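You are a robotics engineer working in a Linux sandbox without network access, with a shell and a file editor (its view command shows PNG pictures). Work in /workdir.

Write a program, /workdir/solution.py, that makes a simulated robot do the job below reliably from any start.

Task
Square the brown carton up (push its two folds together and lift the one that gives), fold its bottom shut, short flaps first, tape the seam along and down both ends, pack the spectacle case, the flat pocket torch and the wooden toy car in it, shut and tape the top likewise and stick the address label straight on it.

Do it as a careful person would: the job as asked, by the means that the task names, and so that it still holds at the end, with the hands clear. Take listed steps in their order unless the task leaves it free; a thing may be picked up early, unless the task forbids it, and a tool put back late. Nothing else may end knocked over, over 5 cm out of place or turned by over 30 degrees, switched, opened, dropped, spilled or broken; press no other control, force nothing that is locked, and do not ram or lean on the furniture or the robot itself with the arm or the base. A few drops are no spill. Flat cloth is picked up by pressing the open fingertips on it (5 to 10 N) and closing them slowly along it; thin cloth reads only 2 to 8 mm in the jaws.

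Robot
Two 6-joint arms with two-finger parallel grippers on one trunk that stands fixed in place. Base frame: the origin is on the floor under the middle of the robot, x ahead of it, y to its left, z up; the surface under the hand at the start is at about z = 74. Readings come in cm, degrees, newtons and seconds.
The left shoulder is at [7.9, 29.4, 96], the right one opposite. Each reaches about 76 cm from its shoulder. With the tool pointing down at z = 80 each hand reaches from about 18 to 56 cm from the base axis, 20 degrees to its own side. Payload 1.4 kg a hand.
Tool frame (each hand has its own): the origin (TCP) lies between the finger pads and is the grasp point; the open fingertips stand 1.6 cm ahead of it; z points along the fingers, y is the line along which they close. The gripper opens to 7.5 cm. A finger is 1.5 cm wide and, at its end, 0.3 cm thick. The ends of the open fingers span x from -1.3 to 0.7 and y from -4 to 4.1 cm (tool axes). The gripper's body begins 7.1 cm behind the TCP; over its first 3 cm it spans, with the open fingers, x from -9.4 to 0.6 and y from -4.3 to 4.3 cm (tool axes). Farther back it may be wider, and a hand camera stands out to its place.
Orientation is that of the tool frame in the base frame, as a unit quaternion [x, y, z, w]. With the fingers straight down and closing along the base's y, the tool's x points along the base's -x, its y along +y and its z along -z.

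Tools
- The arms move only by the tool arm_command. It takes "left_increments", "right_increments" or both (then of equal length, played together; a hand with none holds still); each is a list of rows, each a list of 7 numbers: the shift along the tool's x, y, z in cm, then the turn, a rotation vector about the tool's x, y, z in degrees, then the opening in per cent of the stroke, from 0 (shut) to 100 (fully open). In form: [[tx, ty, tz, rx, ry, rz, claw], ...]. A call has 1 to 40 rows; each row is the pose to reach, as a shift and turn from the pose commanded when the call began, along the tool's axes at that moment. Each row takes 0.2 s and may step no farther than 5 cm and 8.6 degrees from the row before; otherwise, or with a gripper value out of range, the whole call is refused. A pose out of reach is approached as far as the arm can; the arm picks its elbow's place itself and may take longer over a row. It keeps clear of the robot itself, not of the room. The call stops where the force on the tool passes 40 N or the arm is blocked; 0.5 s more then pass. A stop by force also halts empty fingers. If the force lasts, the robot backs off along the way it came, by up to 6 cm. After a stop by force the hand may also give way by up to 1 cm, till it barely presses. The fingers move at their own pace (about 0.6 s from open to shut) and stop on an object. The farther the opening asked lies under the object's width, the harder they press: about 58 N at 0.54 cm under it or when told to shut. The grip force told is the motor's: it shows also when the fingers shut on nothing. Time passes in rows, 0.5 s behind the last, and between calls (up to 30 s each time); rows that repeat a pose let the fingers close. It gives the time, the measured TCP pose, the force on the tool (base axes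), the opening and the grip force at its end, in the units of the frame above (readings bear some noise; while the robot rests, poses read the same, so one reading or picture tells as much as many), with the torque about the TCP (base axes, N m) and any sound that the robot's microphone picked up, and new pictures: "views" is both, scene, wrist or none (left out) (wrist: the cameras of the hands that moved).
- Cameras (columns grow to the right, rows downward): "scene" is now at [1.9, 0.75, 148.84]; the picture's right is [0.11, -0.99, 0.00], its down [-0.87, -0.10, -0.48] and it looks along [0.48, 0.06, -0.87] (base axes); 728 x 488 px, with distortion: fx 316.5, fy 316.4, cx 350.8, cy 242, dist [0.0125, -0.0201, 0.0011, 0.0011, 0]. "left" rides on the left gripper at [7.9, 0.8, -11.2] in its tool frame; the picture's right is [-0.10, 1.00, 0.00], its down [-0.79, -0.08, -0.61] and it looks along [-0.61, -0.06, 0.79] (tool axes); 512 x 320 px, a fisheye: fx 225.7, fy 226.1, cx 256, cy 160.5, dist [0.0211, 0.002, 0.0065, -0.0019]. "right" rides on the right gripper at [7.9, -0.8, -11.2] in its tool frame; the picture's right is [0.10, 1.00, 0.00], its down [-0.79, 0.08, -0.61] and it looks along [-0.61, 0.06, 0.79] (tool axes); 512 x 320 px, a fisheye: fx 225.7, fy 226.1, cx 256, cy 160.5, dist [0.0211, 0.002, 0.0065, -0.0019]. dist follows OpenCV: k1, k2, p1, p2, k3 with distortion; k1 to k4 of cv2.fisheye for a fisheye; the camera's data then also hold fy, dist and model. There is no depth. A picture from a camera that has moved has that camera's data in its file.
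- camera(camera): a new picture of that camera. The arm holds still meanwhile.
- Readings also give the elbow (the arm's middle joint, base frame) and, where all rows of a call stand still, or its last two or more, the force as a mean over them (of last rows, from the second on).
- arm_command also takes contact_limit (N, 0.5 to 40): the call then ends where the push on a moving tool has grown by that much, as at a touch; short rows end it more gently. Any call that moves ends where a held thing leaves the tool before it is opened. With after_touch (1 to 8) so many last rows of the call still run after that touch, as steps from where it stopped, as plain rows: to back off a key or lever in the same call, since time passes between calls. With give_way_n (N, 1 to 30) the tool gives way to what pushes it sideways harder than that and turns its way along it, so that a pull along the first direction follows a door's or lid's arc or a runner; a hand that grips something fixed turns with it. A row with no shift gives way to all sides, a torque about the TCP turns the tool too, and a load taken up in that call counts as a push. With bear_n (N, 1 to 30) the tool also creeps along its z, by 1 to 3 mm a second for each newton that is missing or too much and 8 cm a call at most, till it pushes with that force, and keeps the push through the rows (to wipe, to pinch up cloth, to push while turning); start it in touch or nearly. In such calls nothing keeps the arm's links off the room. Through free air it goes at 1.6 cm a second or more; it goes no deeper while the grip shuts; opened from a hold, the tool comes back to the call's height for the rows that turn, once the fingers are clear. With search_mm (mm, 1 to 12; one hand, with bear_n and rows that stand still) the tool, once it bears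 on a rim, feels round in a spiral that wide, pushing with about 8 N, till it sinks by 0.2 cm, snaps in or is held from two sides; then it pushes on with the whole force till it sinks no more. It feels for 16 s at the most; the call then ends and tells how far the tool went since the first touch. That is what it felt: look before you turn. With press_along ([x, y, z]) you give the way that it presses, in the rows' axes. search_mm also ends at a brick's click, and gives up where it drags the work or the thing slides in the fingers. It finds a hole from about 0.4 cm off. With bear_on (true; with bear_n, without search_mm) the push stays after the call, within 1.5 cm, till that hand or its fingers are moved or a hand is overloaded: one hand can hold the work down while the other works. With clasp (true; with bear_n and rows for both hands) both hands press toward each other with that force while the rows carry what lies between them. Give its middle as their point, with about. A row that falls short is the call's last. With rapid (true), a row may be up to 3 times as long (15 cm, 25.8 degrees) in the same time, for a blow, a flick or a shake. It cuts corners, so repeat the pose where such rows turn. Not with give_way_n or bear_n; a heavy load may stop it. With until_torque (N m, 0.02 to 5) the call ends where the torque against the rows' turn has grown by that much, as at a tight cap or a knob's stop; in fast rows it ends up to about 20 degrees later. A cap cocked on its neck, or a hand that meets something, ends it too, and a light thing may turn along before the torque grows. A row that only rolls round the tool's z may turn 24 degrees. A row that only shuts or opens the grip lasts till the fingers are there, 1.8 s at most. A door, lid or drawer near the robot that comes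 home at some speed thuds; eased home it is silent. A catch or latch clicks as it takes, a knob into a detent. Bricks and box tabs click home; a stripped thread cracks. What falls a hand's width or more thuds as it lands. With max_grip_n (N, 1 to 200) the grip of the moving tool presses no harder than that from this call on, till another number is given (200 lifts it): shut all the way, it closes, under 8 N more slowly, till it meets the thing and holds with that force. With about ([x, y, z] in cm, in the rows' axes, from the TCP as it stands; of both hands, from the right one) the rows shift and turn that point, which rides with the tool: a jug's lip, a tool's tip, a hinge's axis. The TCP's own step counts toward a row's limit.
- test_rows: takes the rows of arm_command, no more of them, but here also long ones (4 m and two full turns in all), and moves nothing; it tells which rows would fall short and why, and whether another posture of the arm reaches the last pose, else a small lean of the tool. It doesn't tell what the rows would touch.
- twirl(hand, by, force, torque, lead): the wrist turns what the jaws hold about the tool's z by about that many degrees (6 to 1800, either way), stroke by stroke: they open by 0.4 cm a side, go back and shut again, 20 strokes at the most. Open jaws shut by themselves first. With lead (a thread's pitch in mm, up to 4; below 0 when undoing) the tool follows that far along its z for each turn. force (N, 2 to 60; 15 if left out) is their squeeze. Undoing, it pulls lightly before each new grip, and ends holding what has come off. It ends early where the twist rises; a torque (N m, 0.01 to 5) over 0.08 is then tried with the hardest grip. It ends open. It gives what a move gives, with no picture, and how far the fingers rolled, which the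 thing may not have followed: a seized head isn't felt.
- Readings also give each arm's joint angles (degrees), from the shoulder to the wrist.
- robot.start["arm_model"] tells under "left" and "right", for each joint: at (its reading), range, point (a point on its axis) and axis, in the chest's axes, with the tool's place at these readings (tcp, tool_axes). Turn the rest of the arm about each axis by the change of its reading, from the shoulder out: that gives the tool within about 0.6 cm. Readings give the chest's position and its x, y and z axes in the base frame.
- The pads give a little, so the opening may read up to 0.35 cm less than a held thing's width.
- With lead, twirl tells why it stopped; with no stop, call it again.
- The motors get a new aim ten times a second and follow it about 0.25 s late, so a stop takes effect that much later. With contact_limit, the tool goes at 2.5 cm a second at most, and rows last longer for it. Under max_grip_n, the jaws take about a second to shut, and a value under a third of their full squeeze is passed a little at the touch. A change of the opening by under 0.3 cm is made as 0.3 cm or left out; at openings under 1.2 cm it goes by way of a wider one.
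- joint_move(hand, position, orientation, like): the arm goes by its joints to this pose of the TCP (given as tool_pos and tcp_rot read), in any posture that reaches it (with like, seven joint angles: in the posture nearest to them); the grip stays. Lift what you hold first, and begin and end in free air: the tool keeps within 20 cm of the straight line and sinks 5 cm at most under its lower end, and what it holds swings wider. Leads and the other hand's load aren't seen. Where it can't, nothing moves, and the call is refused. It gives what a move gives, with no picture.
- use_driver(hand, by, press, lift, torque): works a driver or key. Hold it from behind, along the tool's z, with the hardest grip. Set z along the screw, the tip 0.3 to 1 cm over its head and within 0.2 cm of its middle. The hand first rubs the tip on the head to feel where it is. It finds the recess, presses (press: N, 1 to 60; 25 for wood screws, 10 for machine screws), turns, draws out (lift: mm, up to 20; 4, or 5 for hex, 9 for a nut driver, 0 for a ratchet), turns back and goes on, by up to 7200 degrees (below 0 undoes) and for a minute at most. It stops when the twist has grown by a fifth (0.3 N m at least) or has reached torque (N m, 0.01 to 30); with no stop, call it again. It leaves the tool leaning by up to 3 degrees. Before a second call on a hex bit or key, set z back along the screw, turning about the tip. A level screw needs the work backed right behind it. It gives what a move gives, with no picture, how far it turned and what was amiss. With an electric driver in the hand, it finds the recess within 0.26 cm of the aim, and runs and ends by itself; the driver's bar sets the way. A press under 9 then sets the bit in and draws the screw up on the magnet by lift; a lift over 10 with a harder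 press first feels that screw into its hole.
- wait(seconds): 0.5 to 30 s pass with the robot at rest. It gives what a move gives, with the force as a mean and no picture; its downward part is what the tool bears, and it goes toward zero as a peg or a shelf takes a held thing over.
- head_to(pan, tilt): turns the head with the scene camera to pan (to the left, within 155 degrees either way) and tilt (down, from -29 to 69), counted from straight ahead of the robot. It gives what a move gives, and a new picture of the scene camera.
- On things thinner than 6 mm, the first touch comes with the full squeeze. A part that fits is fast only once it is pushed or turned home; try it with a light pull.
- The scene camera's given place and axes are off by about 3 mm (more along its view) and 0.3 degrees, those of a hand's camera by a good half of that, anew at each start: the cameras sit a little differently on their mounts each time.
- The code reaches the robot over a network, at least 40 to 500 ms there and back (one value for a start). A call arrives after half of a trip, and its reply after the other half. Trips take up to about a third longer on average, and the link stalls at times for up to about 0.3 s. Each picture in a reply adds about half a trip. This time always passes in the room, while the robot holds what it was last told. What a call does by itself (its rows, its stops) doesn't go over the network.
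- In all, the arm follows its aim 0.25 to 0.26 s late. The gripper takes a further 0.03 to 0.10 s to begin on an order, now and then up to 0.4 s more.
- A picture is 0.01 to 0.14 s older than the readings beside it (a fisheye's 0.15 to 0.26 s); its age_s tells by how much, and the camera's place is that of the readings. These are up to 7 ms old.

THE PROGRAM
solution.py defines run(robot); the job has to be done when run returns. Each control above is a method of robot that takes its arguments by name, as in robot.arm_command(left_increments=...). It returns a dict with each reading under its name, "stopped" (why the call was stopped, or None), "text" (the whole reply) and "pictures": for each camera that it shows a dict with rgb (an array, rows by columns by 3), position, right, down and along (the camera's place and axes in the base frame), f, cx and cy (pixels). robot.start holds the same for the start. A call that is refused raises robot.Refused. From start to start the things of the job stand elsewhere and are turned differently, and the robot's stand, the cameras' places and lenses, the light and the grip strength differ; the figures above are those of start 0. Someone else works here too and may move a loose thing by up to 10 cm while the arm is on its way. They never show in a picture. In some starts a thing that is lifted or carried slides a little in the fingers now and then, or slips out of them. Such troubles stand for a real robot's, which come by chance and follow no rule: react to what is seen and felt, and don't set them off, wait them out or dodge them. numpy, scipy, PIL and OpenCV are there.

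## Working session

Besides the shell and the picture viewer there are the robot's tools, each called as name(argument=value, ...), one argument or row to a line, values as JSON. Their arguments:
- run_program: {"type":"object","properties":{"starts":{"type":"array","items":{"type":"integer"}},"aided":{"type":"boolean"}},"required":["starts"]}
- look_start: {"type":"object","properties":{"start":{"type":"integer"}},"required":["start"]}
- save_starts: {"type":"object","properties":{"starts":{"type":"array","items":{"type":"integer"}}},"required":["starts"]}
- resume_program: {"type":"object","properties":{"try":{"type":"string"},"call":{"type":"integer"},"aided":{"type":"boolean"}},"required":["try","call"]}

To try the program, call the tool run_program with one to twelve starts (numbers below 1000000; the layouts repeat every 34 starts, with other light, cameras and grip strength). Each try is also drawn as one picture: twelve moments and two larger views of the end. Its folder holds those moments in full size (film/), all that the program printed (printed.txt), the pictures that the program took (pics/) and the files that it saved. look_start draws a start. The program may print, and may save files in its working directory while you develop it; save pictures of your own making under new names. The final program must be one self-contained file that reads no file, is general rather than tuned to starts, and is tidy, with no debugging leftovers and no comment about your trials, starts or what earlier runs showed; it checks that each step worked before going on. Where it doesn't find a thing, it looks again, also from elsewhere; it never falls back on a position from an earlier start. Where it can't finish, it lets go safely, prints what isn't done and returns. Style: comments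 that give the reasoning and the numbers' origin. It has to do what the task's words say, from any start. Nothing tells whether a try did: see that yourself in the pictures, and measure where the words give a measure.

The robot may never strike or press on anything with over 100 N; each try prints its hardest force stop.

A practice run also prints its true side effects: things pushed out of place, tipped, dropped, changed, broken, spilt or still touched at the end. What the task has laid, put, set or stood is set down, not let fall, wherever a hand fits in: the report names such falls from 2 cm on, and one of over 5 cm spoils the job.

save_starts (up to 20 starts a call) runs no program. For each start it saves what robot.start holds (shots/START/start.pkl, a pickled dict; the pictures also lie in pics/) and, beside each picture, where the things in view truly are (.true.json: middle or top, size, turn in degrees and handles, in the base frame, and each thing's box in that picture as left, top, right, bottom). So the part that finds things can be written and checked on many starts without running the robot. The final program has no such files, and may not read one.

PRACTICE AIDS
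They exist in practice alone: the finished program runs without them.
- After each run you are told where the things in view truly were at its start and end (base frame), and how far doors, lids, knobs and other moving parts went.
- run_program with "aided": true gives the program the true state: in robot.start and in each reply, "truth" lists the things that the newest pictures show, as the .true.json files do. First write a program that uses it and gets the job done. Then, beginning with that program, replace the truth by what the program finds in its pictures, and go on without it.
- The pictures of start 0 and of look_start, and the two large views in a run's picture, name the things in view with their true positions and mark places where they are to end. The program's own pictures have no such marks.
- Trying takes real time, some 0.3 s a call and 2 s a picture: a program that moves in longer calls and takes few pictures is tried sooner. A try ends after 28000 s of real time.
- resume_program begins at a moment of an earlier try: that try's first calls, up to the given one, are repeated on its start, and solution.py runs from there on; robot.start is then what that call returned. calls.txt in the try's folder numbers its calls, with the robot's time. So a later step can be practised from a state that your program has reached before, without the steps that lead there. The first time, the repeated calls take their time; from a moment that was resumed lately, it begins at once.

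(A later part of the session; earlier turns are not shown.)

```bash
cd /workdir && cat src/see.py | sed -n 1,266p
```

```text
# ---------------------------------------------------------------- seeing
# Colours as log(red / green) and log(blue / green), less those of the table. That cancels the
# light and the camera's cast: what is left varies by about 0.03.
TINTS = {"table": (0, 0), "card": (0.4, -0.16), "tape": (0.6, -0.5), "red": (0.98, 0.28), "blue": (-0.22, 0.55),
         "lime": (-0.6, -0.5), "grey": (0.17, 0.17), "floor": (0.7, 0)}


def log_colours(rgb):
    c = np.log(cv2.GaussianBlur(rgb, (0, 0), 0.8).astype(np.float32) + 4)
    return np.dstack([c[..., 0] - c[..., 1], c[..., 2] - c[..., 1], c[..., 1]])


def table_colour(rgb):
    """The colour of the dull green table, or None if hardly any of it shows."""
    c = log_colours(rgb)
    green = (np.abs(c[..., 0] + 0.18) < 0.15) & (np.abs(c[..., 1] + 0.3) < 0.2)
    return np.median(c[green], 0) if green.mean() > 0.03 else None


def corners(block):
    return apply(block.T, np.array(list(itertools.product((-1, 1), repeat=3))) * block.half)


def prism(T, outline, low, high):
    """The points of an outline in the xy plane of T, at two heights."""
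    return apply(T, [[x, y, z] for x, y in outline for z in (low, high)])


def oblong(length, width, round_by=0.0):
    return [(i * (length / 2 - a), j * (width / 2 - b)) for i in (-1, 1) for j in (-1, 1)
            for a, b in ((round_by, 0), (0, round_by))]


def circle(x, y, radius):
    return [(x + radius * cos(a), y + radius * sin(a)) for a in range(0, 360, 20)]


def lying(x, y, yaw):
    return pose([x, y, TABLE], rot(Z, yaw))


def grown(mask, by):
    return cv2.dilate(mask.astype(np.uint8), cv2.getStructuringElement(cv2.MORPH_ELLIPSE, (2 * by + 1,) * 2)) > 0


class Sight(View):
    """A view whose pixels are sorted by colour. Things are found by fitting their outlines to these."""

    def __init__(self, pic, table, tcp=None):
        super().__init__(pic)
        self.tcp = tcp  # of the hand that carries the camera
        c = log_colours(self.rgb) - table
        self.light = c[..., 2]
        self.kinds = np.argmin([np.hypot(c[..., 0] - a, c[..., 1] - b) for a, b in TINTS.values()], 0)
        # The fingers are so dark that their tint means nothing.
        self.kinds[self.light < -2.0] = list(TINTS).index("grey")

    def mask(self, *names):
        return np.isin(self.kinds, [list(TINTS).index(name) for name in names])

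    def draw(self, solids, window=None, zoom=1):
        """The silhouette of convex solids, each given by its points, within a window (x, y, width, height)."""
        x, y, w, h = window or (0, 0, *self.kinds.shape[::-1])
        canvas = np.zeros((h * zoom, w * zoom), np.uint8)
        px = ((self.project(np.vstack(solids)) - (x, y) + 0.5) * zoom - 0.5) * 16
        for part in np.split(px.round().astype(np.int32), np.cumsum([len(s) for s in solids])[:-1]):
            cv2.fillConvexPoly(canvas, cv2.convexHull(part), 1, shift=4)
        return canvas

    def behind(self, spheres, margin=1.5):
        """The pixels that these balls may cover."""
        cube = np.array([unit(d) for d in itertools.product((-1, 0, 1), repeat=3) if any(d)])
        ahead = [b for b in spheres if (b[:3] - self.T[:3, 3]) @ self.T[:3, 2] > b[3] + margin]
        return self.draw([b[:3] + (b[3] + margin) * cube for b in ahead]) > 0 if ahead else self.kinds < 0

    def blobs(self, mask, z, least):
        """The middles, on the level z, of the three largest patches that cover at least so many square cm."""
        _, _, stats, middles = cv2.connectedComponentsWithStats(mask.astype(np.uint8))
        found = []
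        for i in 1 + np.argsort(-stats[1:, 4])[:3]:
            p = self.on_plane(middles[i], z * Z)[0]
            if stats[i, 4] * (np.linalg.norm(p - self.T[:3, 3]) / self.K[0, 0]) ** 2 > least:
                found.append(p)
        return found

    def fit(self, score, solids, starts, spread):
        """The parameters whose silhouette gathers the most score (1 for the thing, -1 against it, 0 unknown).

        The search begins at the best of the starts; what the picture leaves open stays there. Also gives
        the shares of the silhouette that speak for it and against it.
        """
        score, spread = score.astype(np.float32), np.asarray(spread, float)
        start = np.asarray(max(starts, key=lambda p: score[self.draw(solids(*p)) > 0].sum()), float)
        window = cv2.boundingRect(grown(self.draw(solids(*start)), 25).astype(np.uint8))
        x, y, w, h = window
        if not w:
            return start, 0.0, 1.0
        zoom = 3 if w * h < 12000 else 2
        fine = cv2.resize(score[y:y + h, x:x + w], None, fx=zoom, fy=zoom)

        def loss(p):
            inside = self.draw(solids(*p), window, zoom)
            return 5 * np.sum(((p - start) / spread) ** 2) - cv2.mean(fine, inside)[0] * cv2.countNonZero(inside) / zoom**2

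        best = start
        for size in (1, -0.5, 0.25):
            simplex = np.vstack([best, best + np.diag(spread * size)])
            options = dict(initial_simplex=simplex, xatol=0.05, fatol=0.5, maxfev=70 * len(start))
            best = minimize(loss, best, method="Nelder-Mead", options=options).x
        inside = fine[self.draw(solids(*best), window, zoom) > 0]
        return (best, np.mean(inside > 0.5), np.mean(inside < -0.5)) if len(inside) else (start, 0.0, 1.0)

    def search(self, score, solids, seeds, yaws, least, long=False):
        """The pose on the table of a thing whose solids(pose) lie round one of the seeds, or None.

        A hand is tilted by some degrees against its reading. To its camera the table then seems tilted, which would
        misplace a long thing by 3 cm if it were not fitted too.
        """
        def seen(x, y, yaw, *tilt):
            T = lying(x, y, yaw)
            return solids(pose(self.tcp, from_rotvec([*tilt, 0])) @ shifted(T, -self.tcp) if tilt else T)

        count = 5 if long and self.fisheye else 3
        # The seed of a long thing is off if the picture's edge cuts it.
        shifts = (0, -2.5, 2.5) if long else (0,)
        for p in seeds:
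            starts = [(p[0] + x, p[1] + y, yaw, 0, 0)[:count] for x in shifts for y in shifts for yaw in yaws]
            found, share, against = self.fit(score, seen, starts, (2, 2, 12, 3, 3)[:count])
            if share > least and against < max(0.12, 0.25 * share):
                return lying(*found[:3])
        return None

    def dark_line(self, T, length, piece, ground):
        """The sharpest dark line that runs along x within 3 cm of the origin of T, with such ground on both sides.
        Gives its y, and by how much the best piece of it is darker."""
        xs, ys = np.arange(-length / 2, length / 2, 0.25), np.arange(-3.8, 3.8, 0.1)
        px = self.project(apply(T, [[x, y, 0] for x in xs for y in ys])).reshape(len(xs), len(ys), 2).astype(np.float32)
        light, ground = (cv2.remap(image.astype(np.float32), px, None, cv2.INTER_LINEAR) for image in (self.light, ground))
        depth = (np.minimum(light[:, :-16], light[:, 16:]) - light[:, 8:-8]) * (ground[:, :-16] * ground[:, 16:] > 0.99)
        depth = cv2.blur(depth, (3, 4 * piece), borderType=cv2.BORDER_CONSTANT).max(0)
        return ys[8 + depth.argmax()], depth.max()

    def table(self):
        """The outline of the table top in the base frame."""
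        solid = cv2.morphologyEx(self.mask("table").astype(np.uint8), cv2.MORPH_OPEN, np.ones((7, 7)))
        hull = cv2.convexHull(cv2.findNonZero(solid))
        return cv2.convexHull(self.on_plane(hull[:, 0], TABLE * Z)[:, :2].astype(np.float32))


# The things to pack: colour and size.
GOODS = {"spectacle case": ("red", (14.8, 5.2, 3.4)), "wooden toy car": ("lime", (9.6, 4.9, 3.8)),
         "flat pocket torch": ("blue", (10.0, 5.0, 3.0))}


def good_solids(name, T):
    length, width, height = GOODS[name][1]
    if name == "wooden toy car":  # a low body between the wheels, with a cabin on it
        return [prism(T, oblong(9.2, 3.2), 1.0, 2.3), prism(T, oblong(3.4, 2.8), 2.3, height - 0.2)]
    return [prism(T, oblong(length, width, 0.7), 0.4, height - 0.4)]


def find_good(name, sight, allowed):
    # Closing the mask fills the highlights in, which are as pale as the table.
    own = ~grown(~grown(sight.mask(GOODS[name][0]) & allowed, 3), 3)
    seeds = sight.blobs(own, TABLE + 2, 12)
    return sight.search(own * 1.0 - (sight.mask("table") & ~own), partial(good_solids, name), seeds, range(0, 180, 15), 0.45)


# The tape gun's frame has its origin in the roller, x from the handle toward the roller, y to the side
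# of the roll, and z along the roller. Sizes from the pictures.
ROLLER, ROLL, ROLL_RADIUS, HANDLE_Y, GUN_HALF = 1.2, vec(-10.45, 5.75, 0), 5.3, 3.2, 2.9
GUN_WEIGHT, GUN_MIDDLE = 4.5, vec(-13, 4.5, 0)


def gun_solids(G):
    handle = [(x - 23.05, y + HANDLE_Y) for x, y in oblong(13.1, 2.2)]
    return [prism(G, circle(*ROLL[:2], ROLL_RADIUS), -2.45, 2.45), prism(G, handle, -1.6, 1.6)]


def gun_blocks(G):
    return [Block(G @ pose([-8, 5, 0]), (18, 12.5, 5.8)), Block(G @ pose([-23, HANDLE_Y, 0]), (13, 2.4, 3.4))]


def find_gun(sight, allowed):
    """A strip of tape has the roll's colour too, so the blue handle has to show."""
    score, from_roll = (sight.mask("tape", "blue") & allowed) * 1.0 - sight.mask("table"), pose(GUN_HALF * Z - ROLL)
    for seed in sight.blobs(sight.mask("tape") & allowed, TABLE + 4, 15):
        T = sight.search(score, lambda T: gun_solids(T @ from_roll), [seed], range(0, 360, 10), 0.6, True)
        handle = None if T is None else sight.draw(gun_solids(T @ from_roll)[1:]) > 0
        if T is not None and (handle & sight.mask("blue")).sum() >= 0.2 * handle.sum():
            return T @ from_roll
    return None


def flat_solids(T):
    return [prism(T, oblong(LENGTH + WIDTH, HEIGHT + 2 * FLAP - 0.3), 0.1, 1.1)]


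def find_flat_carton(sight, allowed):
    """The middle of the flat carton, with x along its walls toward the robot's right."""
    own = sight.mask("card") & allowed
    seeds = sight.blobs(own, TABLE + 1, 300)
    return sight.search(own * 1.0 - sight.mask("table"), flat_solids, seeds, range(-170, -9, 10), 0.5)


# The label, with x toward its yellow head, lies on top of its feeder and juts out at the other end.
LABEL, FEEDER = (11.4, 7.6), (11.8, 12.0, 7.5)


def label_solids(T):
    return [prism(T, oblong(*LABEL), 0, 0)]


def feeder_blocks(label):
    return [Block(label @ pose([2.6, 0, -FEEDER[2] / 2]), FEEDER), Block(label, vec(*LABEL, 0) + 1)]


def find_label(sight, allowed):
    z = TABLE + FEEDER[2]
    white = sight.mask("grey") & (sight.light > 0.15) & allowed
    head = sight.mask("tape") & grown(white, 6)
    # Closing the mask fills the print in.
    own = ~grown(~grown(white | head, 3), 3)
    for p in sight.blobs(head, z, 2):
        def solids(T):
            return [prism(T @ pose([-4.7, 0, 0]), oblong(*LABEL), FEEDER[2], FEEDER[2])]
        T = sight.search(own * 2.0 - 1, solids, [p], range(0, 360, 10), 0.85)
        if T is not None:
            return T @ pose([-4.7, 0, FEEDER[2]])
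    return None


# The leaflet stands like a roof, with x pointing away from the robot: its width, front foot, ridge and back foot.
LEAFLET, FOOT, RIDGE, BACK = 42.0, vec(-10.4, 0, 0), vec(5.3, 0, 26.5), vec(8.9, 0, 0)


def leaflet_solids(T):
    return [apply(T, [p + side * LEAFLET / 2 * Y for side in (-1, 1) for p in (FOOT, RIDGE, BACK)])]


def leaflet_blocks(T):
    return [Block(T @ pose((p + RIDGE) / 2, frame(RIDGE - p, y=Y)), (0.6, LEAFLET, np.linalg.norm(RIDGE - p)))
            for p in (FOOT, BACK)]


def find_leaflet(sight, allowed):
    own = (sight.mask("grey") & (sight.light > 0.1) | sight.mask("card", "tape")) & allowed
    seeds = sight.blobs(own, TABLE + 3, 150)
    return sight.search(own * 1.0 - sight.mask("table"), leaflet_solids, seeds, range(-40, 41, 10), 0.1)


def upright_blocks(size, T):
    return [Block(T @ pose(size[2] / 2 * Z), size)]


# For each thing: how it is found, its outline for the cameras and its room for the arms. They are looked
# for in this order, since the later ones share colours with the earlier ones.
Kind = namedtuple("Kind", "find solids blocks")
KINDS = {"carton": Kind(find_flat_carton, flat_solids, partial(upright_blocks, (LENGTH + WIDTH, HEIGHT + 2 * FLAP, 1.2))),
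         "tape gun": Kind(find_gun, gun_solids, gun_blocks),
         **{name: Kind(partial(find_good, name), partial(good_solids, name), partial(upright_blocks, size))
            for name, (_, size) in GOODS.items()},
         "leaflet": Kind(find_leaflet, leaflet_solids, leaflet_blocks),
         "label": Kind(find_label, label_solids, feeder_blocks)}
```

```bash
cd /workdir && cat src/steps4.py | sed -n 320,588p
```

```text
    to_bench(job, 3.5, 10)
    job.park("right")
    pinch_long_flap(job, 3)
    steer(job, "left")
    bend_long_flap(job, 3)


def shut_end(job):
    """Short flaps, then long flaps, as far as they are not folded yet. A flap that has been level rests at 50 degrees."""
    ready_gun(job)
    to_bench(job, 2.5, 6)
    job.park("left")
    # The goods leave room for a flap to go 16 degrees past level.
    for k, last in ((0, 106 if job.packed else 115), (2, 88)):
        if job.carton.upper[k] < 20:
            bend_short_flap(job, k)
            see_again(job, 8)
        if job.carton.upper[k] < 48:
            iron_short_flap(job, k, last)
            see_again(job)
    for k, step in ((1, shut_far_flap), (3, shut_near_flap)):
        if job.carton.upper[k] < 28:
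            step(job)
        if job.carton.upper[k] < 48:
            iron_long_flaps(job)


# ---------------------------------------------------------------- taping
END = LENGTH / 2 + CARD + ROLLER  # from the carton's middle to the roller on an end wall
TAIL = 4.8  # the tape goes about so far down the ends on the leaflet
WALL_SWERVE = 0.45  # on the left end, the play in the wrist lets the roller go so much farther from the robot than it reads


class Seam:
    """The roller's place is given by how far it is along the seam, from the middle toward the left end, and how high
    over the top. The gun hangs nose down and leans back by so many degrees."""

    def __init__(self, carton):
        self.top, self.way = carton.middle + (HEIGHT / 2 + CARD) * Z, -carton.seam
        self.across, self.grip = carton.across, TAPING_GRIP
        self.line = self.aside = 0.0  # across the seam: where the roller should read, and where it is told to go for that

    def hand(self, along, height, lean, forward=0.0, down=0.0):
        """The command for that pose of the gun, with these pushes (N) at the roller."""
        nose = self.way * sin(lean) - Z * cos(lean)
        G = pose(self.top + along * self.way + self.aside * self.across + height * Z, frame(cross(Z, self.way), x=nose))
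        return loaded("right", G @ self.grip, (forward * self.way - down * Z, G[:3, 3]), (GUN_WEIGHT * Z, apply(G, GUN_MIDDLE)))

    def roller(self, job):
        p = (job.at("right") @ inv(self.grip))[:3, 3] - self.top
        return p @ self.way, p[2], p @ self.across

    def go(self, job, *stages, step=0.6, **options):
        """As the gun leans, the soft wrist lets the roller stray by up to 2 cm, so each move steers it back to its line."""
        self.aside = np.clip(self.aside + np.clip(0.8 * (self.line - self.roller(job)[2]), -1.5, 1.5), -4, 4)
        job.move("right", *[self.hand(*stage) for stage in stages], step=step, turn=3, **options)
        return self.roller(job)[:2]

    def centre(self, job, height):
        """Tape sticks only with the roller within 1.5 cm of the seam, which is about how far it strays from its reading.
        So the head compares the roller's black near end, 2.4 cm from its middle, with the seam ahead of it."""
        sight, here = job.look(), pose(self.top + self.roller(job)[0] * self.way, frame(Z, x=self.way))
        end, black = sight.dark_line(here @ pose([1, 2.4, height]), 9, 2, ~sight.mask("blue"))
        seam, sharp = sight.dark_line(here @ pose(7 * X), 8, 4, sight.mask("card"))
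        if TRACE: print("   centre %.1f %.2f %.1f %.2f" % (end, black, seam, sharp))
        if black > 0.2:
            self.line = np.clip(self.roller(job)[2] + end - (seam if sharp > 0.06 else 0), -2.5, 2.5)


def pin_plan(job, seam, lean):
    """The left finger ends on the far long flap, clear of the gun's way over the left half. That is at the end of the
    arm's reach, so they come down slantwise."""
    run = [(1, ROLLER, -10), (5, ROLLER, -25), (8, ROLLER, lean), (END + 2.5, ROLLER, lean), (END + 2, -TAIL, lean),
           (END + 5, -TAIL, lean + 20)]
    mates = job.shapes("right", [seam.hand(*stage) for stage in run[:1] + run])
    carton = job.carton

    def way(along, aside, *slope):
        pin = pointing(seam.top + along * seam.way + aside * carton.across, *slope)
        return [shifted(pin, 4.5 * Z - 2.5 * outward("left", pin))] + [pin] * len(run)

    def cost(along, aside, pitch, azimuth, roll):
        return 0.003 * abs(roll) + 0.05 * abs(along - 3) + 0.06 * (42 - pitch) + 0.5 * abs(aside - 6)

    choices = [(0, 3, 5, 7, 9), (6, 5, 6.7), (20, 27, 35, 42), range(-120, -59, 10), (0, -45, 45, -90, 90)]
    return feasible(job.choose("left", way, choices, cost, 1.5, opening=0, skip=["carton"], work=[carton.blocks()] * len(mates),
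                               mates=mates), "hold the carton for the tape", -6)


def half_turn_gun(job):
    """Takes the gun halfway between lying and hanging. It is kept low and near there, since a tilted gun that slips out
    tumbles away from the robot, by about as far as it falls."""
    def way(x, y, height, yaw):
        G = pose([x, y, TABLE + height], rot(Z, yaw) @ rot(X, -45)) @ pose(-GUN_MIDDLE)
        return job.inside_edge([(x, y)]) > 9 and [G @ TAPING_GRIP, shifted(G, 6 * Z) @ TAPING_GRIP]

    plan = job.choose("right", way, [range(29, 48, 3), range(-66, -45, 4), (13, 17, 22), (50, 70)], enough=3.5,
                      cost=lambda x, y, height, yaw: 0.1 * math.dist((x, y), BASE["right"][:2]) + 0.1 * height - 4,
                      opening=2, mates=[job.body("left")] * 2)
    if plan.way and job.rate("right", plan.way, 2) > 1.5:
        job.travel("right", plan.way[0], 0.6)


def begin_strip(job, seam):
    """Up the right end and along half of the seam.

    The head cannot see that end. This tells whether it sounded right there: tape rips where a strip begins and as it
    is laid, and it snaps where a strip ends.
    """
    go = partial(seam.go, job)
    half_turn_gun(job)
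    job.travel("right", seam.hand(-10, ROLLER + 2.5, 4), 0.6)
    seam.centre(job, seam.roller(job)[1])
    go((-END - 4, ROLLER + 2, 0), (-END - 6, -1, 4), (-END - 6, -TAIL, 8), step=1.5)
    since, middle = len(job.heard), seam.line
    # The wrist gives 1.4 cm a newton along the seam, so a push finds the wall wherever it exactly is.
    wall = go((-END, -TAIL, 8, 3), step=1, hold=2)[0]
    for push, aside in ((4.5, 0), (6, 0), (6, -0.8), (6, 0.8), (7, 0)):
        seam.line = middle + aside
        wall = go((wall, -TAIL, 8, push), hold=2)[0]
        go((wall, -TAIL + 1.8, 8, push), hold=1)
        whole = "rip" in job.heard[since:]
        if TRACE: print("   wall", len(LOG) - 1, push, aside, whole)
        if whole:
            break
        go((wall, -TAIL + 1.8, 8, 0), (wall, -TAIL, 8, 0), step=1)
    since = len(job.heard)
    go((wall, -2, 8, push))
    for height in np.arange(-1.6, 5.5, 0.4):
        if go((wall, height, 8, 4))[0] > wall + 1.5:
            break
    else:
        raise Stopped("the roller does not get over the carton's edge")
    # The strip ends if the roller goes on for more than about 3 cm round the edge without pressing.
    level = go((wall + 1.8, height, 8, 0, 5), hold=2)[1]
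    level = go((wall + 4, level, 6, 0, 5))[1]
    seam.centre(job, ROLLER)
    level = go((-4, level, -3, 0, 5))[1]
    whole = whole and "snap" not in job.heard[since:]
    level = go((1, level, -10, 0, 5))[1]
    # The gun lies up to 3 cm farther forward or back in the fingers than meant, which shows in the top's height.
    seam.grip = pose((ROLLER - level) * X) @ seam.grip
    job.load["right"] = filled(gun_blocks(inv(seam.grip)))
    return whole


def shift_hold(job, seam, lean):
    """Half the seam holds the flaps, so the left hand can make way."""
    lead, pin = pin_plan(job, seam, lean).way[:2]
    job.move("left", shifted(job.at("left"), 2 * Z + 2 * seam.way), shifted(job.at("left"), 5 * Z + 6 * seam.way))
    job.opening["left"] = 0
    job.travel("left", lead)
    job.move("left", job.ahead("left", shifted(pin, 1.5 * Z)), step=1.2)
    job.press("left", pin, -15 * Z)


def round_the_edge(job, seam, lean):
    """Rolls on till the roller sinks. Gives its reading along the seam there, and the one for the top's height."""
    go, level = partial(seam.go, job), ROLLER
    # The wrist's play changes with the lean, so the gun takes the lean for the end wall while it still feels the top.
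    for along, tilt in ((4, -24), (6, -38), (7.5, lean), (8.7, lean)):
        level = go((along, level, tilt, 0, 5))[1]
    for along in np.arange(END - 3, END + 4.5, 0.8):
        end, height = go((along, level, lean, 0, 5.5), step=0.4)
        if height < level - 1.1:
            return end, level - ROLLER
    raise Stopped("the roller does not get to the carton's edge")


def end_strip(job, seam, lean):
    """Along the rest of the seam and down the left end, where the blade cuts the tape as the gun is tilted up."""
    go = partial(seam.go, job)
    seam.centre(job, ROLLER)
    end, under = round_the_edge(job, seam, lean)
    seam.line = middle = seam.line - WALL_SWERVE
    # A roller that came back less than 1.2 cm under the top would ride up on the edge again. If it does, it comes lower.
    under -= max(0, go((end + 0.3, under - 1.2, lean))[1] - under + 1.2)
    end = go((end, under - 1.2, lean), (end - 2.5, under - 1.2, lean, -3), hold=2)[0]
    for push, aside in ((4, 0), (6, 0), (6, -0.9), (6, 0.9)):
        seam.line = middle + aside
        if go((end, under - 1.1, lean, -push - 0.5), hold=2)[1] > under + 0.5:
            if TRACE: print("   rides up", len(LOG) - 1)
            under -= 0.8
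            go((end, under + 2, lean, 0, 4), (end + 1.5, under + 2, lean, 0, 4), (end + 1.5, under - 1.2, lean), hold=1)
            go((end, under - 1.2, lean, -3), hold=2)
        since = len(job.heard)
        go((end, under - TAIL + 0.2, lean, -push))
        if TRACE: print("   end", len(LOG) - 1, push, aside, job.heard[since:])
        if "rip" in job.heard[since:] or aside > 0:
            break
        go((end, under - TAIL, lean), (end, under - 1.1, lean), step=1)
    since = len(job.heard)
    for tilt in range(lean + 8, lean + 27, 6):
        go((end, under - TAIL + 0.2, tilt, -3.5))
        if "snap" in job.heard[since:]:
            break
    go((end + 6, under - TAIL, tilt), (end + 6, 6, tilt / 2), step=1.5)


def draw_tape(job):
    """Lays one strip. On the left end the gun leans as far back as the wrist allows, which keeps the blade off the wall."""
    seam = Seam(job.carton)
    whole = begin_strip(job, seam)
    stages = [(8, ROLLER), (END, -1), (END, -TAIL)]
    lean = next((a for a in (-52, -49, -46) if all(solve("right", seam.hand(*s, a, -2.5))[1] > 3 for s in stages)), -44)
    shift_hold(job, seam, lean)
    end_strip(job, seam, lean)
    return whole


def tape_shows(job):
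    """Whether the head sees tape on every centimetre of the seam and of the first 3 cm down the left end."""
    carton, sight = job.carton, job.look()
    top = carton.middle + (HEIGHT / 2 + CARD) * Z
    spots = [top + along * carton.seam for along in range(-10, 11)]
    spots += [top - (LENGTH / 2 + CARD) * carton.seam - down * Z for down in (0, 1, 2, 3)]
    px = sight.project([[p + aside * carton.across for aside in (-1, 0, 1)] for p in spots]).round().astype(int)
    return bool(sight.mask("tape")[px[..., 1], px[..., 0]].any(1).all())


@again_if_missed
@again_if_lost
def tape_once(job, name):
    """If the roller goes astray, the gun has slid in the fingers, and the next try takes it afresh."""
    def grip(gun):
        if room_for_taping_grip(job, gun) < -1:
            raise Missed("cannot reach the tape gun")
        return TAPING_GRIP

    ready_gun(job)
    slide_to(job, taping_place(job), 2.2, 4)
    take_gun(job, grip)
    carton, since = job.carton, len(job.heard)
    try:
        press_long_flaps(job)
        if differ(job.carton.T, carton.T, 3.5, 7):
            raise Failed("the carton has been pushed away")
        whole = draw_tape(job)
    except Failed as trouble:
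        if TRACE: print("   taping:", trouble)
        if job.carton.upper is None and job.heard[since:].count("rip") < 5:
            job.put_carton(job.carton.but(upper=carton.upper))
        if isinstance(trouble, Slipped):
            raise
        whole = False
        along, height, _ = Seam(carton).roller(job)
        if room(job.body("right"), job.blocks["carton"]) < 3:
            job.move("right", shifted(job.at("right"), 5 * Z + (-2 if along > 0 > height else 3) * carton.seam), step=1.5)
    if room(job.body("left"), job.blocks["carton"]) < 3:
        job.back_off("left")
    if not whole:
        job.park("left")
    if abs(job.at("right")[2, 2]) < cos(45):
        half_turn_gun(job)
    set_down(job, "right")
    return whole


def tape_seam(job):
    """Tapes the folded end while the left hand holds it shut, and goes over it again if the strip has a gap."""
    for _ in range(4):
        if job.carton.upper and min(job.carton.upper) < 40:
            iron_long_flaps(job)
        whole = tape_once(job, "tape gun")
        job.park("left")
        see_long_flaps(job)
        if whole and tape_shows(job):
            return
    raise Failed("the tape does not cover the seam")
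```

```bash
cd /workdir && cat src/steps1.py src/steps7.py
```

```text
# ---------------------------------------------------------------- keeping track
# Both arms turned out to the sides, and head poses (pan, tilt). From the first, the whole table shows.
PARKED = {hand: chain(hand, vec(yaw, -5, 5, 80, 0, 0))[0] for hand, yaw in zip(HANDS, (82, -82))}
HEAD_POSES = [(-12, 58), (20, 55), (-40, 55), (-12, 40)]
OPEN = 7.5
LOOSE = [*GOODS, "tape gun"]


class Job(Arms):
    """The arms, and what is known about the things on the table."""

    def __init__(self, robot):
        super().__init__(robot)
        self.places, self.colours, self.head = {}, {}, None
        self.held, self.packed = {}, set()  # by hand: a loose thing, the grip on it and where it was taken
        self.outline = self.carton = self.bench = self.gun_home = None
        self.label_grip, self.label_laid = None, False
        self.reserved = np.zeros((0, 4))  # balls round what the coming moves will sweep over

    def put(self, name, T):
        self.places[name], self.blocks[name] = T, KINDS[name].blocks(T)
        if name == "carton":
            self.walls = []

    def remove(self, name):
        self.places.pop(name, None)
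        self.blocks.pop(name, None)

    def put_carton(self, carton):
        self.remove("carton")
        self.carton, self.blocks["carton"], self.walls = carton, carton.hull(), carton.blocks()

    def reserve(self, spheres=np.zeros((0, 4))):
        self.reserved = spheres[spheres[:, 2] - spheres[:, 3] < TABLE + 8]

    def others(self, *names):
        return [block for name, blocks in self.blocks.items() if name not in names for block in blocks]

    def inside_edge(self, points):
        """How far the points all are within the table's edge."""
        return min(cv2.pointPolygonTest(self.outline, (float(p[0]), float(p[1])), True) for p in points)

    def pinching(self, hand):
        return CARD / 3 < self.width(hand) < 1

    def back_off(self, hand):
        """Draws a hand back along its fingers till it is clear of the carton, and away from the arm's limits."""
        for _ in range(4):
            T = self.at(hand)
            out = outward(hand, T)
            goals = [shifted(turned(drawn_back(T, 5.5), cross(Z, out), tilt, apply(T, -4 * Z)), up * Z - inward * out)
                     for tilt in (0, 12, -12) for inward in (0, 1.5, 3) for up in (1.5, 0)]
            with contextlib.suppress(Stopped):
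                self.move(hand, T, max(goals, key=lambda goal: min(5, solve(hand, goal)[1])), step=1.2)
            if room(self.body(hand), self.blocks.get("carton", ())) > 0:
                return

    def park(self, *hands):
        for hand in hands:
            if differ(self.aim[hand], self.at(hand), 2, 8):
                # The hand still bears on something.
                self.move(hand, shifted(self.at(hand), 5 * Z))
            if gap(self.aim[hand], PARKED[hand])[0] > 1:
                self.travel(hand, PARKED[hand])

    def look(self, camera="scene", head=HEAD_POSES[0]):
        if camera == "scene" and head != self.head:
            reply, self.head = self.call("head_to", pan=head[0], tilt=head[1]), head
        else:
            reply = self.call("camera", camera=camera)
        pic = reply["pictures"][camera]
        colour = table_colour(pic["rgb"])
        if colour is not None:
            self.colours[camera] = colour
        if not self.colours:
            raise Failed("cannot see the table")
        colour = self.colours.get(camera, next(iter(self.colours.values())))
        return Sight(pic, colour, self.at(camera)[:3, 3] if camera in HANDS else None)

    def find(self, name, sight):
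        """Looks for a thing where no other one is known to be. Tells whether it showed."""
        known = self.places.get(name)
        if sight.fisheye:
            allowed = sight.draw([prism(known, circle(0, 0, 32), 0, 0)]) > 0
        else:
            allowed = grown(sight.draw([prism(pose(TABLE * Z), self.outline[:, 0], 0, 0)]), 3)
        solids = [solid for n, T in self.places.items() if n != name for solid in KINDS[n].solids(T)]
        if name == "tape gun" and self.walls:
            solids += self.carton.panels()
        if solids:
            allowed &= ~grown(sight.draw(solids), 3)
        T = KINDS[name].find(sight, allowed)
        if T is not None:
            # The goods are the same from either end: keep the end that was meant.
            turn = 180 if name in GOODS and known is not None and T[:3, 0] @ known[:3, 0] < 0 else 0
            self.put(name, T @ pose(0 * Z, rot(Z, turn)))
        return T is not None

    def gone(self, name, sight):
        """Whether the table shows where a thing lay."""
        outline = sight.draw(KINDS[name].solids(self.places[name])) > 0
        return (outline & sight.mask("table")).sum() > 0.4 * outline.sum()

    def review(self, sight):
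        """Finds again the things that have been moved. True if none has."""
        moved = [name for name in LOOSE if name in self.places and self.gone(name, sight)]
        for name in moved:
            self.find(name, sight)
        return not moved

    def search(self, *names):
        """Looks for things with the head, from pose to pose and with the free arms out of the way.

        What is hidden where it was last seen is taken to be there still; a hand looks for itself before it takes it.
        """
        self.park(*[hand for hand in HANDS if hand not in self.held])
        for head in HEAD_POSES:
            sight = self.look(head=head)
            if self.outline is None:
                self.outline = sight.table()
            names = [name for name in names if not self.find(name, sight)]
            if not names:
                return
        sight = self.look()
        names = [name for name in names if name not in LOOSE or name not in self.places or self.gone(name, sight)]
        if names:
            raise Failed("cannot find the " + ", ".join(names))

    def printed(self, sight):
        """The leaflet's pixels. Its drawings have the card's colour."""
        return grown(sight.draw(KINDS["leaflet"].solids(self.places["leaflet"])), 2)

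    def fit_carton(self, sight, guess, around, shear=0, tilt=0):
        """Fits the carton's place on the table, and its shear and its tilt about the seam within so many degrees.
        None if it doesn't fit."""
        def model(*values):
            x, y, yaw, more, tipped = np.eye(5)[:, free] @ values
            carton = guess.but(T=turned(guess.T, guess.seam, tipped, guess.middle), shear=guess.shear + more)
            return carton.moved(vec(x, y, 0), yaw).resting()

        hidden = sight.behind(np.vstack([self.body(hand) for hand in HANDS]), 0.7) & ~sight.mask("table")
        # The goods and the label show amid the card.
        card = sight.mask("card", "tape")
        hidden |= sight.mask("red", "blue", "lime") | binary_fill_holes(card)
        if self.label_grip or self.label_laid:
            hidden |= grown(sight.mask("grey") & (sight.light > 0.1), 2) & ~sight.mask("table")
        score = np.where(card, ~self.printed(sight), -1.0 * ~hidden)
        free = np.flatnonzero([1, 1, 1, shear, tilt])
        shifts = np.linspace(-around, around, 2 * int(around / 2.5) + 1)
        starts = itertools.product(shifts, shifts, [0], np.unique(np.linspace(-shear, shear, 5)), np.unique([-tilt, 0]))
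        found, share, against = sight.fit(score, lambda *p: model(*p).panels(), np.array(list(starts))[:, free],
                                          vec(2, 2, 8, 10, 5)[free])
        drawn = sight.draw(model(*found).panels())
        known = [solid for name, T in self.places.items() for solid in KINDS[name].solids(T)]
        beside = (sight.mask("card") & grown(drawn, 20) & ~grown(drawn | sight.draw(known), 2)).sum() / drawn.sum()
        bare = sight.mask("table")[drawn > 0].mean()
        if TRACE > 1: print("      fit %.2f %.2f %.3f %.3f" % (share, against, beside, bare))
        # Deep shade inside is not of the card's colour either, so a snug outline will also do.
        fits = against < 0.08 and beside < 0.06 or against < 0.25 and beside + bare < 0.06
        return model(*found) if share > 0.25 and fits else None

    def see_carton(self, guess, shear=0, tilt=0):
        """Looks for the carton near the guess and then up to 10 cm from it, each time from three head poses."""
        for around, head in itertools.product((1.5, 10), HEAD_POSES[:3]):
            sight = self.look(head=head)
            self.review(sight)
            carton = self.fit_carton(sight, guess, around, shear, tilt)
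            if carton:
                self.put_carton(carton)
                return carton
        return None


def footing(job, place, overhang):
    """How well the carton stands there: away from the feeder and the leaflet, and not farther over the table's edge."""
    body = Block(place @ pose(10 * Z), (LENGTH + 0.7, WIDTH + 0.7, 20))
    free = room(body.balls(), job.blocks["label"] + job.blocks["leaflet"])
    return min(free, 6) + 2 * min(job.inside_edge(corners(body)) + overhang, 0)


def choose_bench(job):
    """Where the carton is to stand for folding and packing.

    By the joints' ranges, both hands can pinch its flaps if its seam heads -57 degrees through (46, -23). Nearer to the
    robot, the seam has to be farther right and more across, or the left hand would meet the robot's stand.
    """
    def place(nearer, aside, turn):
        return lying(46 - nearer, -23 - 0.13 * nearer * abs(nearer) + aside, -57 - 0.8 * nearer - 0.17 * nearer ** 2 + turn)

    def worth(nearer, aside, turn):
        return footing(job, place(nearer, aside, turn), -1) - 0.25 * abs(nearer) - 0.3 * abs(aside) - 0.2 * abs(turn)

    return place(*max(itertools.product(range(-3, 7), (-4, -2, 0, 2, 4), (-5, 0, 5)), key=lambda choice: worth(*choice)))


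def taping_place(job):
    """Around (42.5, -19.5) and with a heading of -48 degrees, the gun reaches both ends and the arms pass each other."""
    return max((lying(42.5 + x, -19.5 + y, -48) for x in (-2, 0, 1.5, 3) for y in (-3, 0, 2)),
               key=lambda T: footing(job, T, 2) - 0.5 * math.dist(T[:2, 3], (42.5, -19.5)))


def bench_room(job):
    """The part of the table that the carton takes up at the bench, with room for shearing it and for the tape gun."""
    return Block(job.bench @ pose(-1.5 * X), (41, 23, 40))


# ---------------------------------------------------------------- the job
def survey(job):
    job.search(*KINDS)
    job.bench = choose_bench(job)


def form_carton(job):
    if "carton" in job.places:
        square_up(job)
    job.park("right")
    stand_up(job)
    set_square(job)


def drop_flap(job, hand):
    """Opens a pinch on a flap, which springs back halfway. A finger may be under it, so the jaws open only a little."""
    carton = job.carton
    if carton and carton.upper:
        k = min(range(4), key=lambda k: math.dist(job.tip(hand), carton.on_flap(k, carton.upper[k], FLAP / 2)))
        job.carton = carton.folded(k, carton.upper[k] / 2)
    job.jaws(hand, 2.0)


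def free_hands(job):
    """Lets go of the carton, takes the hands away and lays down what they hold. A label stays in the fingers."""
    for hand in HANDS:
        with contextlib.suppress(Stopped):
            if hand in job.held:
                job.move(hand, shifted(job.at(hand), 3 * Z), step=1.2)
            elif job.pinching(hand):
                drop_flap(job, hand)
    for hand in sorted(HANDS, key=lambda h: h in job.held):
        if room(job.body(hand), job.others()) < 0:
            job.back_off(hand)
        if hand in job.held and job.width(hand) > 1.2:
            set_down(job, hand)
        elif hand in job.held:
            let_go(job, hand)
        job.park(hand)


def take_stock(job):
    """Looks again for all that can have moved."""
    job.reserve()
    if "carton" in job.places:
        has_opened(job)
    elif job.carton.lower is None and job.carton.upper is not None and not job.packed and max(job.carton.upper) < 20:
        upright = at_bench(job, job.carton, 90)
        upright = upright.moved((job.carton.middle - upright.middle) * (1, 1, 0), bearing(job.carton.seam) - bearing(upright.seam))
        see_which(job, upright, upright.but(T=turned(upright.T, upright.seam, 90, upright.middle)).resting())
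    elif job.carton.upper and job.carton.upper[3] > 20:
        see_long_flaps(job)
    else:
        see_again(job, 20 * job.carton.soft)
    job.search(*[name for name in LOOSE if name not in job.packed])


STEPS = [("find the things", survey), ("square the carton up", form_carton),
         ("fold the bottom shut", shut_end), ("tape the bottom", tape_seam),
         ("turn the carton over", turn_over), ("pack the goods", pack),
         ("fold the top shut", shut_end), ("tape the top", tape_seam),
         ("stick the label on", stick_label)]


def attempt(job, step, tries=5):
    """A step goes on from the state that it finds. So after any trouble it is begun again, with free hands and a new look."""
    for again in range(tries):
        try:
            if again and job.bench is not None:
                free_hands(job)
                take_stock(job)
            step(job)
            return True
        except Exception as trouble:
            print("Trouble:", trouble)
            if TRACE: where(trouble)
    return False


def do_job(job):
    undone = [what for what, _ in itertools.dropwhile(lambda entry: attempt(job, entry[1]), STEPS)]
    attempt(job, free_hands)
    if job.gun_home is not None and not attempt(job, return_gun):
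        undone.append("lay the tape gun back")
    attempt(job, free_hands)
    print("Not done: " + "; ".join(undone) if undone else "The carton is packed, taped and labelled.")
```

```bash
cd /workdir && cat src/arms.py
```

```text
# ---------------------------------------------------------------- moving
class Failed(Exception):
    """A step did not work and the job cannot go on."""


class Stopped(Failed):
    """A move ended early, for the hand met something."""


class Slipped(Stopped):
    """A move ended early, for the hand lost what it held."""


class Missed(Failed):
    """A thing was not where the hand went for it."""


def differ(A, B, shift, turn):
    """Whether two poses are more than so many centimetres or degrees apart."""
    return max(np.divide(gap(A, B), (shift, turn))) > 1


def other(hand):
    return HANDS[hand == "left"]


def tip_at(p, R):
    """The tool pose that has the finger ends at p."""
    return pose(p - R @ TIP, R)


def pointing(p, pitch, azimuth, roll=0):
    """Finger ends at p, pointing down by pitch. With no roll the jaws are level and the camera is below."""
    z = heading(azimuth) * cos(pitch) - Z * sin(pitch)
    return tip_at(p, frame(z, y=heading(azimuth + 90)) @ rot(Z, roll))


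def drawn_back(T, by):
    return T @ pose([0, 0, -by])


def outward(hand, T):
    """The level way from an arm's shoulder to a pose."""
    return unit((T[:3, 3] - BASE[hand]) * vec(1, 1, 0))


def steps(A, B, step, turn):
    d, a = gap(A, B)
    return max(1, int(np.ceil(max(d / step, a / turn) - 1e-6)))


Plan = namedtuple("Plan", "score choice way")


def strictly(free):
    """A lack of room counts fourfold where the robot itself would stop short."""
    return min(free, 4 * free)


def feasible(plan, what, least=-3.0):
    """The balls round the hand are generous, so a plan may cut into them a little."""
    if plan.score < least:
        raise Failed("found no way to " + what)
    return plan


class Arms:
    """Turns poses in the base frame into rows, and keeps track of what was commanded."""

    def __init__(self, robot):
        self.robot, self.heard = robot, []
        self.note(robot.start)
        self.aim = {h: self.at(h) for h in HANDS}
        self.opening = {h: self.width(h) for h in HANDS}
        self.load = {h: np.zeros((0, 4)) for h in HANDS}  # balls round a held thing, in the tool frame
        self.blocks, self.walls = {}, []  # what stands in the room, by name, and the carton's own walls and flaps
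        self.missed = []  # poses in which the jaws have just failed to get hold
        self.random = np.random.default_rng(0)

    def note(self, reply):
        if "left_tool_pos" in reply:
            self.now = reply
        self.heard += reply.get("text", "").partition("heard:")[2].split("\n")[0].replace(",", " ").split()
        return reply

    def call(self, name, **args):
        try:
            return self.note(getattr(self.robot, name)(**args))
        except self.robot.Refused as refusal:
            raise Failed("the robot refused a call: %s" % refusal) from refusal

    def at(self, hand):
        return pose(self.now[hand + "_tool_pos"], Rot.from_quat(self.now[hand + "_tcp_rot"]).as_matrix())

    def tip(self, hand):
        return apply(self.at(hand), TIP)

    def lag(self, hand):
        return self.tip(hand) - apply(self.aim[hand], TIP)

    def width(self, hand):
        return self.now[hand + "_grip_width"]

    def force(self, hand):
        return vec(*self.now[hand + "_ft_force"])

    def play(self, paths, **options):
        """One row for each pose."""
        count = max(map(len, paths.values()))
        paths = {h: p + p[-1:] * (count - len(p)) for h, p in paths.items()}
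        for i in range(0, count, 40):
            for h, path in paths.items():
                moves = [inv(self.aim[h]) @ T for T in path[i:i + 40]]
                claw = float(np.clip(self.opening[h] / 0.075, 0, 100))
                options[h + "_increments"] = [[*M[:3, 3].tolist(), *rotvec(M[:3, :3]).tolist(), claw] for M in moves]
            reply = self.call("arm_command", **options)
            for h, path in paths.items():
                self.aim[h] = self.at(h) if h + " hand out of reach" in reply["text"] else path[i:i + 40][-1]
            if reply["stopped"]:
                # A stop takes the command back to the reading, also for a hand that did not move.
                self.aim = {h: self.at(h) for h in HANDS}
            slipped = "left the tool" in str(reply["stopped"])
            if slipped and all(self.opening[h] > 2 for h in paths):
                # Jaws that are not shut have only brushed something.
                row = i + int(re.search(r"row (\d+)", reply["stopped"])[1]) - 1
                return self.glide(**{h: path[row:] for h, path in paths.items()})
            if reply["stopped"]:
                raise (Slipped if slipped else Stopped)("a move was %s" % reply["stopped"])

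    def glide(self, left=(), right=(), step=2.5, turn=7, hold=0, **options):
        """Straight moves through the given poses, both hands in step."""
        ways = {h: list(w) for h, w in zip(HANDS, (left, right)) if len(w)}
        paths, last = {h: [] for h in ways}, dict(self.aim)
        for i in range(max(map(len, ways.values()))):
            goals = {h: w[min(i, len(w) - 1)] for h, w in ways.items()}
            n = max(steps(last[h], T, step, turn) for h, T in goals.items())
            for h, T in goals.items():
                paths[h] += [blend(last[h], T, (k + 1) / n) for k in range(n)]
            last = goals
        self.play({h: p + p[-1:] * hold for h, p in paths.items()}, **options)

    def move(self, hand, *way, **options):
        self.glide(**{hand: way}, **options)

    def jaws(self, hand, opening, **options):
        self.opening[hand] = opening
        self.play({hand: [self.aim[hand]] * 3}, **options)

    def ahead(self, hand, T):
        """The command that brings the hand to T if it lags as it does now."""
        return T @ inv(self.at(hand)) @ self.aim[hand]

    def settle(self, goals, within=0.25, axes=(1, 1, 1), turn=False):
        """Makes up for the soft joints' lag till the readings are at the goals. Gives the lag by hand."""
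        if turn:
            self.glide(**{h: [self.ahead(h, T)] for h, T in goals.items()})
        for _ in range(2):
            errors = {h: (T[:3, 3] - self.at(h)[:3, 3]) * axes for h, T in goals.items()}
            if max(np.linalg.norm(e) for e in errors.values()) < within:
                break
            self.glide(**{h: [shifted(self.aim[h], np.clip(e, -1.5, 1.5))] for h, e in errors.items()})
        return {h: self.aim[h][:3, 3] - T[:3, 3] for h, T in goals.items()}

    def feel(self, hands, way, force=5.0, step=0.3, farthest=3.0):
        """Edges the hands on till each meets something. Gives where their finger ends then read.

        The hands must have come that way already, so that the joints' friction is in the first reading. Steps are
        short since an upright hand is as stiff as 30 N a centimetre.
        """
        before = {h: self.force(h) @ way for h in hands}
        going = list(hands)
        for _ in range(int(farthest / step)):
            self.glide(**{h: [shifted(self.aim[h], step * way)] for h in going})
            going = [h for h in going if before[h] - self.force(h) @ way < force]
            if not going:
                break
        return {h: self.tip(h) for h in hands}

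    def press(self, hand, T, force):
        """Pushes with the finger ends at T, and puts the push right by its reading. Along the fingers the hand is so stiff
        that an error of a few millimetres would drive them into the card."""
        goal, free, push = self.ahead(hand, T), self.force(hand), 0.6 * force
        # The command for a push lies centimetres to the side, so the hand has to touch first.
        self.move(hand, goal, step=1)
        for _ in range(3):
            self.move(hand, loaded(hand, goal, (push, apply(T, TIP))), step=1, hold=2)
            if (self.tip(hand) - apply(T, TIP)) @ unit(force) > 1.5:
                raise Stopped("there is nothing to press on")
            push = push + 0.8 * (force + self.force(hand) - free)

    def body(self, hand):
        """Balls round an arm where it is now."""
        return self.shape(hand, solve(hand, self.at(hand))[0])

    def shape(self, hand, q, opening=None):
        """Balls round an arm and what it holds."""
        b = balls(hand, q, self.opening[hand] if opening is None else opening)
        load = self.load[hand]
        if len(load):
            b = np.vstack([np.column_stack([apply(chain(hand, q)[0], load[:, :3]), load[:, 3]]), b])
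        return b

    def shapes(self, hand, way, opening=None):
        return [self.shape(hand, solve(hand, T)[0], w) for T, w in zip(way, np.broadcast_to(opening, len(way)))]

    def clearances(self, hand, q, mate):
        """The room between an arm and each thing that it could run into."""
        b = self.shape(hand, q)
        return vec(*[room(b, blocks) for blocks in (*self.blocks.values(), self.walls)],
                   (b[:, 2] - b[:, 3]).min() - TABLE, own_room(hand, b), between(b, mate))

    def route(self, hand, goal, keep=3.0):
        """Joint angles along a free way to a pose: straight if possible, else by two random trees."""
        mate = self.body(other(hand))
        ends = [np.clip(solve(hand, T)[0], Q_LO + 0.5, Q_HI - 0.5) for T in (self.aim[hand], goal)]
        tight = [self.clearances(hand, q, mate) for q in ends]
        places = [chain(hand, q)[0][:3, 3] for q in ends]

        def free(q):
            # Less room has to do close to an end that has less itself.
            p = chain(hand, q)[0][:3, 3]
            need = np.minimum(*[c - 1 / keep + 0.09 * keep * np.linalg.norm(p - e) for c, e in zip(tight, places)])
            return all(self.clearances(hand, q, mate) > np.minimum(keep, need))

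        def joined(a, b):
            n = int(np.abs((b - a) * vec(1, 1, 0.8, 0.5, 0.5, 0.4)).max() / 2) + 1
            return all(free(a + (b - a) * k / n) for k in sorted(range(1, n + 1), key=lambda k: -(k & -k)))

        if joined(*ends):
            return ends
        trees = [[(q, None)] for q in ends]
        for tree, T in zip(trees, (self.aim[hand], goal)):
            # From a tight spot, the way out is mostly upward or backward.
            for q, margin in (solve(hand, shifted(drawn_back(T, back), up * Z)) for back in (0, 6) for up in (5, 14)):
                if margin > 0 and joined(tree[0][0], q):
                    tree.append((q, tree[0]))
        lo = np.maximum(np.minimum(*ends) - 50, vec(-100, -60, -70, -80, -75, -112))
        hi = np.minimum(np.maximum(*ends) + 50, vec(100, 80, 80, 84, 75, 112))
        for k in range(int(1200 / keep)):
            mine, theirs = trees[k % 2], trees[1 - k % 2]
            target = theirs[k // 2][0] if k < 2 * len(theirs) and k < 10 else self.random.uniform(lo, hi)
            near = min(mine, key=lambda node: np.linalg.norm(node[0] - target))
            q = near[0] + (target - near[0]) * min(1, 35 / np.linalg.norm(target - near[0]))
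            if not joined(near[0], q):
                continue
            mine.append((q, near))
            meet = min(theirs, key=lambda node: np.linalg.norm(node[0] - q))
            if joined(q, meet[0]):
                halves = [[], []]
                for half, node in zip(halves, (mine[-1], meet) if k % 2 == 0 else (meet, mine[-1])):
                    while node:
                        half.append(node[0])
                        node = node[1]
                way = halves[0][::-1] + halves[1]
                for _ in range(40):
                    i, j = sorted(self.random.choice(len(way) - 1, 2))
                    a, b = (way[n] + (way[n + 1] - way[n]) * self.random.uniform() for n in (i, j))
                    if i < j and joined(a, b):
                        way[i + 1:j + 1] = [a, b]
                return way
        if keep > 1:
            return self.route(hand, goal, keep / 2)
        raise Failed("found no free way for the %s arm" % hand)

    def travel(self, hand, goal, pace=1.0):
        """A move through free air, round whatever is known to stand there."""
        for _ in range(3):
            rows = self.rows_to(hand, goal, pace)
            self.play({hand: rows})
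            # No friction or load drags a hand this far. If nothing holds it back, the robot has cut an earlier move short,
            # and its aim is not the one noted here.
            shift, turn, force = (4.5, 13, 12) if len(self.load[hand]) else (1.1, 5, 7)
            if not differ(self.at(hand), goal, shift, turn):
                return
            if np.linalg.norm(self.force(hand)) > force:
                self.move(hand, *rows[:-6:-1])
                raise Stopped("the %s hand has met something on its way" % hand)
            self.aim[hand] = self.at(hand)
        # At a joint's limit the hand stays a little short.
        if differ(self.at(hand), goal, 2 * shift, 2 * turn):
            raise Failed("the %s arm does not get through" % hand)

    def rows_to(self, hand, goal, pace):
        """At full pace a row is 4 cm or 8 degrees. The arm then trails by 5 cm and cuts corners, so it slows down where it
        has less room than that."""
        way, mate = self.route(hand, goal), self.body(other(hand))
        angles = np.vstack([np.linspace(a, b, int(np.abs(b - a).max() * 1.5) + 2)[1:] for a, b in zip(way, way[1:])])
        fine = [chain(hand, q)[0] for q in angles[:-1]] + [goal]
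        paces = np.repeat([np.clip(self.clearances(hand, q, mate).min() / 5, 0.45, pace) for q in angles[::5]], 5)
        rows, last = [], self.aim[hand]
        for T, after, limits in zip(fine, fine[1:] + [None], np.outer(paces, (4, 8))):
            if after is None or steps(last, after, *limits) > 1:
                n = steps(last, T, *limits)
                rows += [blend(last, T, (k + 1) / n) for k in range(n)]
                last = T
        return rows

    def rate(self, hand, way, opening=None, skip=(), work=None, mates=None, floor=-99.0):
        """The least room along a way, in cm; 5 degrees to a joint's limit count as 1 cm.

        For each pose, opening may give the jaws' width, work the blocks that the finger ends work on,
        and mates the other arm's balls.
        """
        blocks = [k for name, ks in self.blocks.items() if name not in skip for k in ks]
        solved, held = [], len(self.load[hand])
        worst = 99.0 if all(differ(T, bad, 1.5, 10) for T in way for bad in self.missed) else -0.5
        for T in way:
            q, margin = solve(hand, T)
            worst = min(worst, strictly(margin / 5))
            if worst <= floor:
                return worst
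            solved.append(q)
        for i, (q, width) in enumerate(zip(solved, np.broadcast_to(opening, len(way)))):
            b = self.shape(hand, q, width)
            # The finger ends are meant to touch; what lies behind them may come close, if it must.
            rest = np.delete(b[held:], FINGER_ENDS, 0)
            near = min(room(rest, work[i] if work else ()), (rest[:, 2] - rest[:, 3]).min() - TABLE)
            worst = min(worst, room(b, blocks), strictly(own_room(hand, b)), 2.5 * near)
            if mates:
                worst = min(worst, strictly(between(b, mates[i])))
            if worst <= floor:
                break
        return worst

    def choose(self, hand, make, choices, cost=None, enough=3.0, **rating):
        """Of the ways that make() gives for the choices (if any), the one with the most room, less its cost."""
        best = Plan(-99.0, None, None)
        priced = [(cost(*choice) if cost else 0, choice) for choice in itertools.product(*choices)]
        for price, choice in sorted(priced, key=lambda entry: entry[0]):
            way = make(*choice) if enough - price > best.score else None
            if way:
                score = min(enough, self.rate(hand, way, floor=best.score + price, **rating)) - price
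                if score > best.score:
                    best = Plan(score, choice, way)
        return best

    def choose_both(self, make, choices, **options):
        """Ways that the two hands can go at the same time; choices and ways are given by hand."""
        alone = {h: self.choose(h, partial(make, h), choices, **options) for h in HANDS}
        best = Plan(-99.0, None, None)
        if min(plan.score for plan in alone.values()) <= best.score:
            return best
        for first in HANDS:
            score, choice, way = alone[first]
            second = other(first)
            mates = self.shapes(first, way, options.get("opening"))
            mate = self.choose(second, partial(make, second), choices, mates=mates, **options)
            if min(score, mate.score) > best.score:
                best = Plan(min(score, mate.score), {first: choice, second: mate.choice}, {first: way, second: mate.way})
            if best.score >= min(plan.score for plan in alone.values()):
                break
        return best
```

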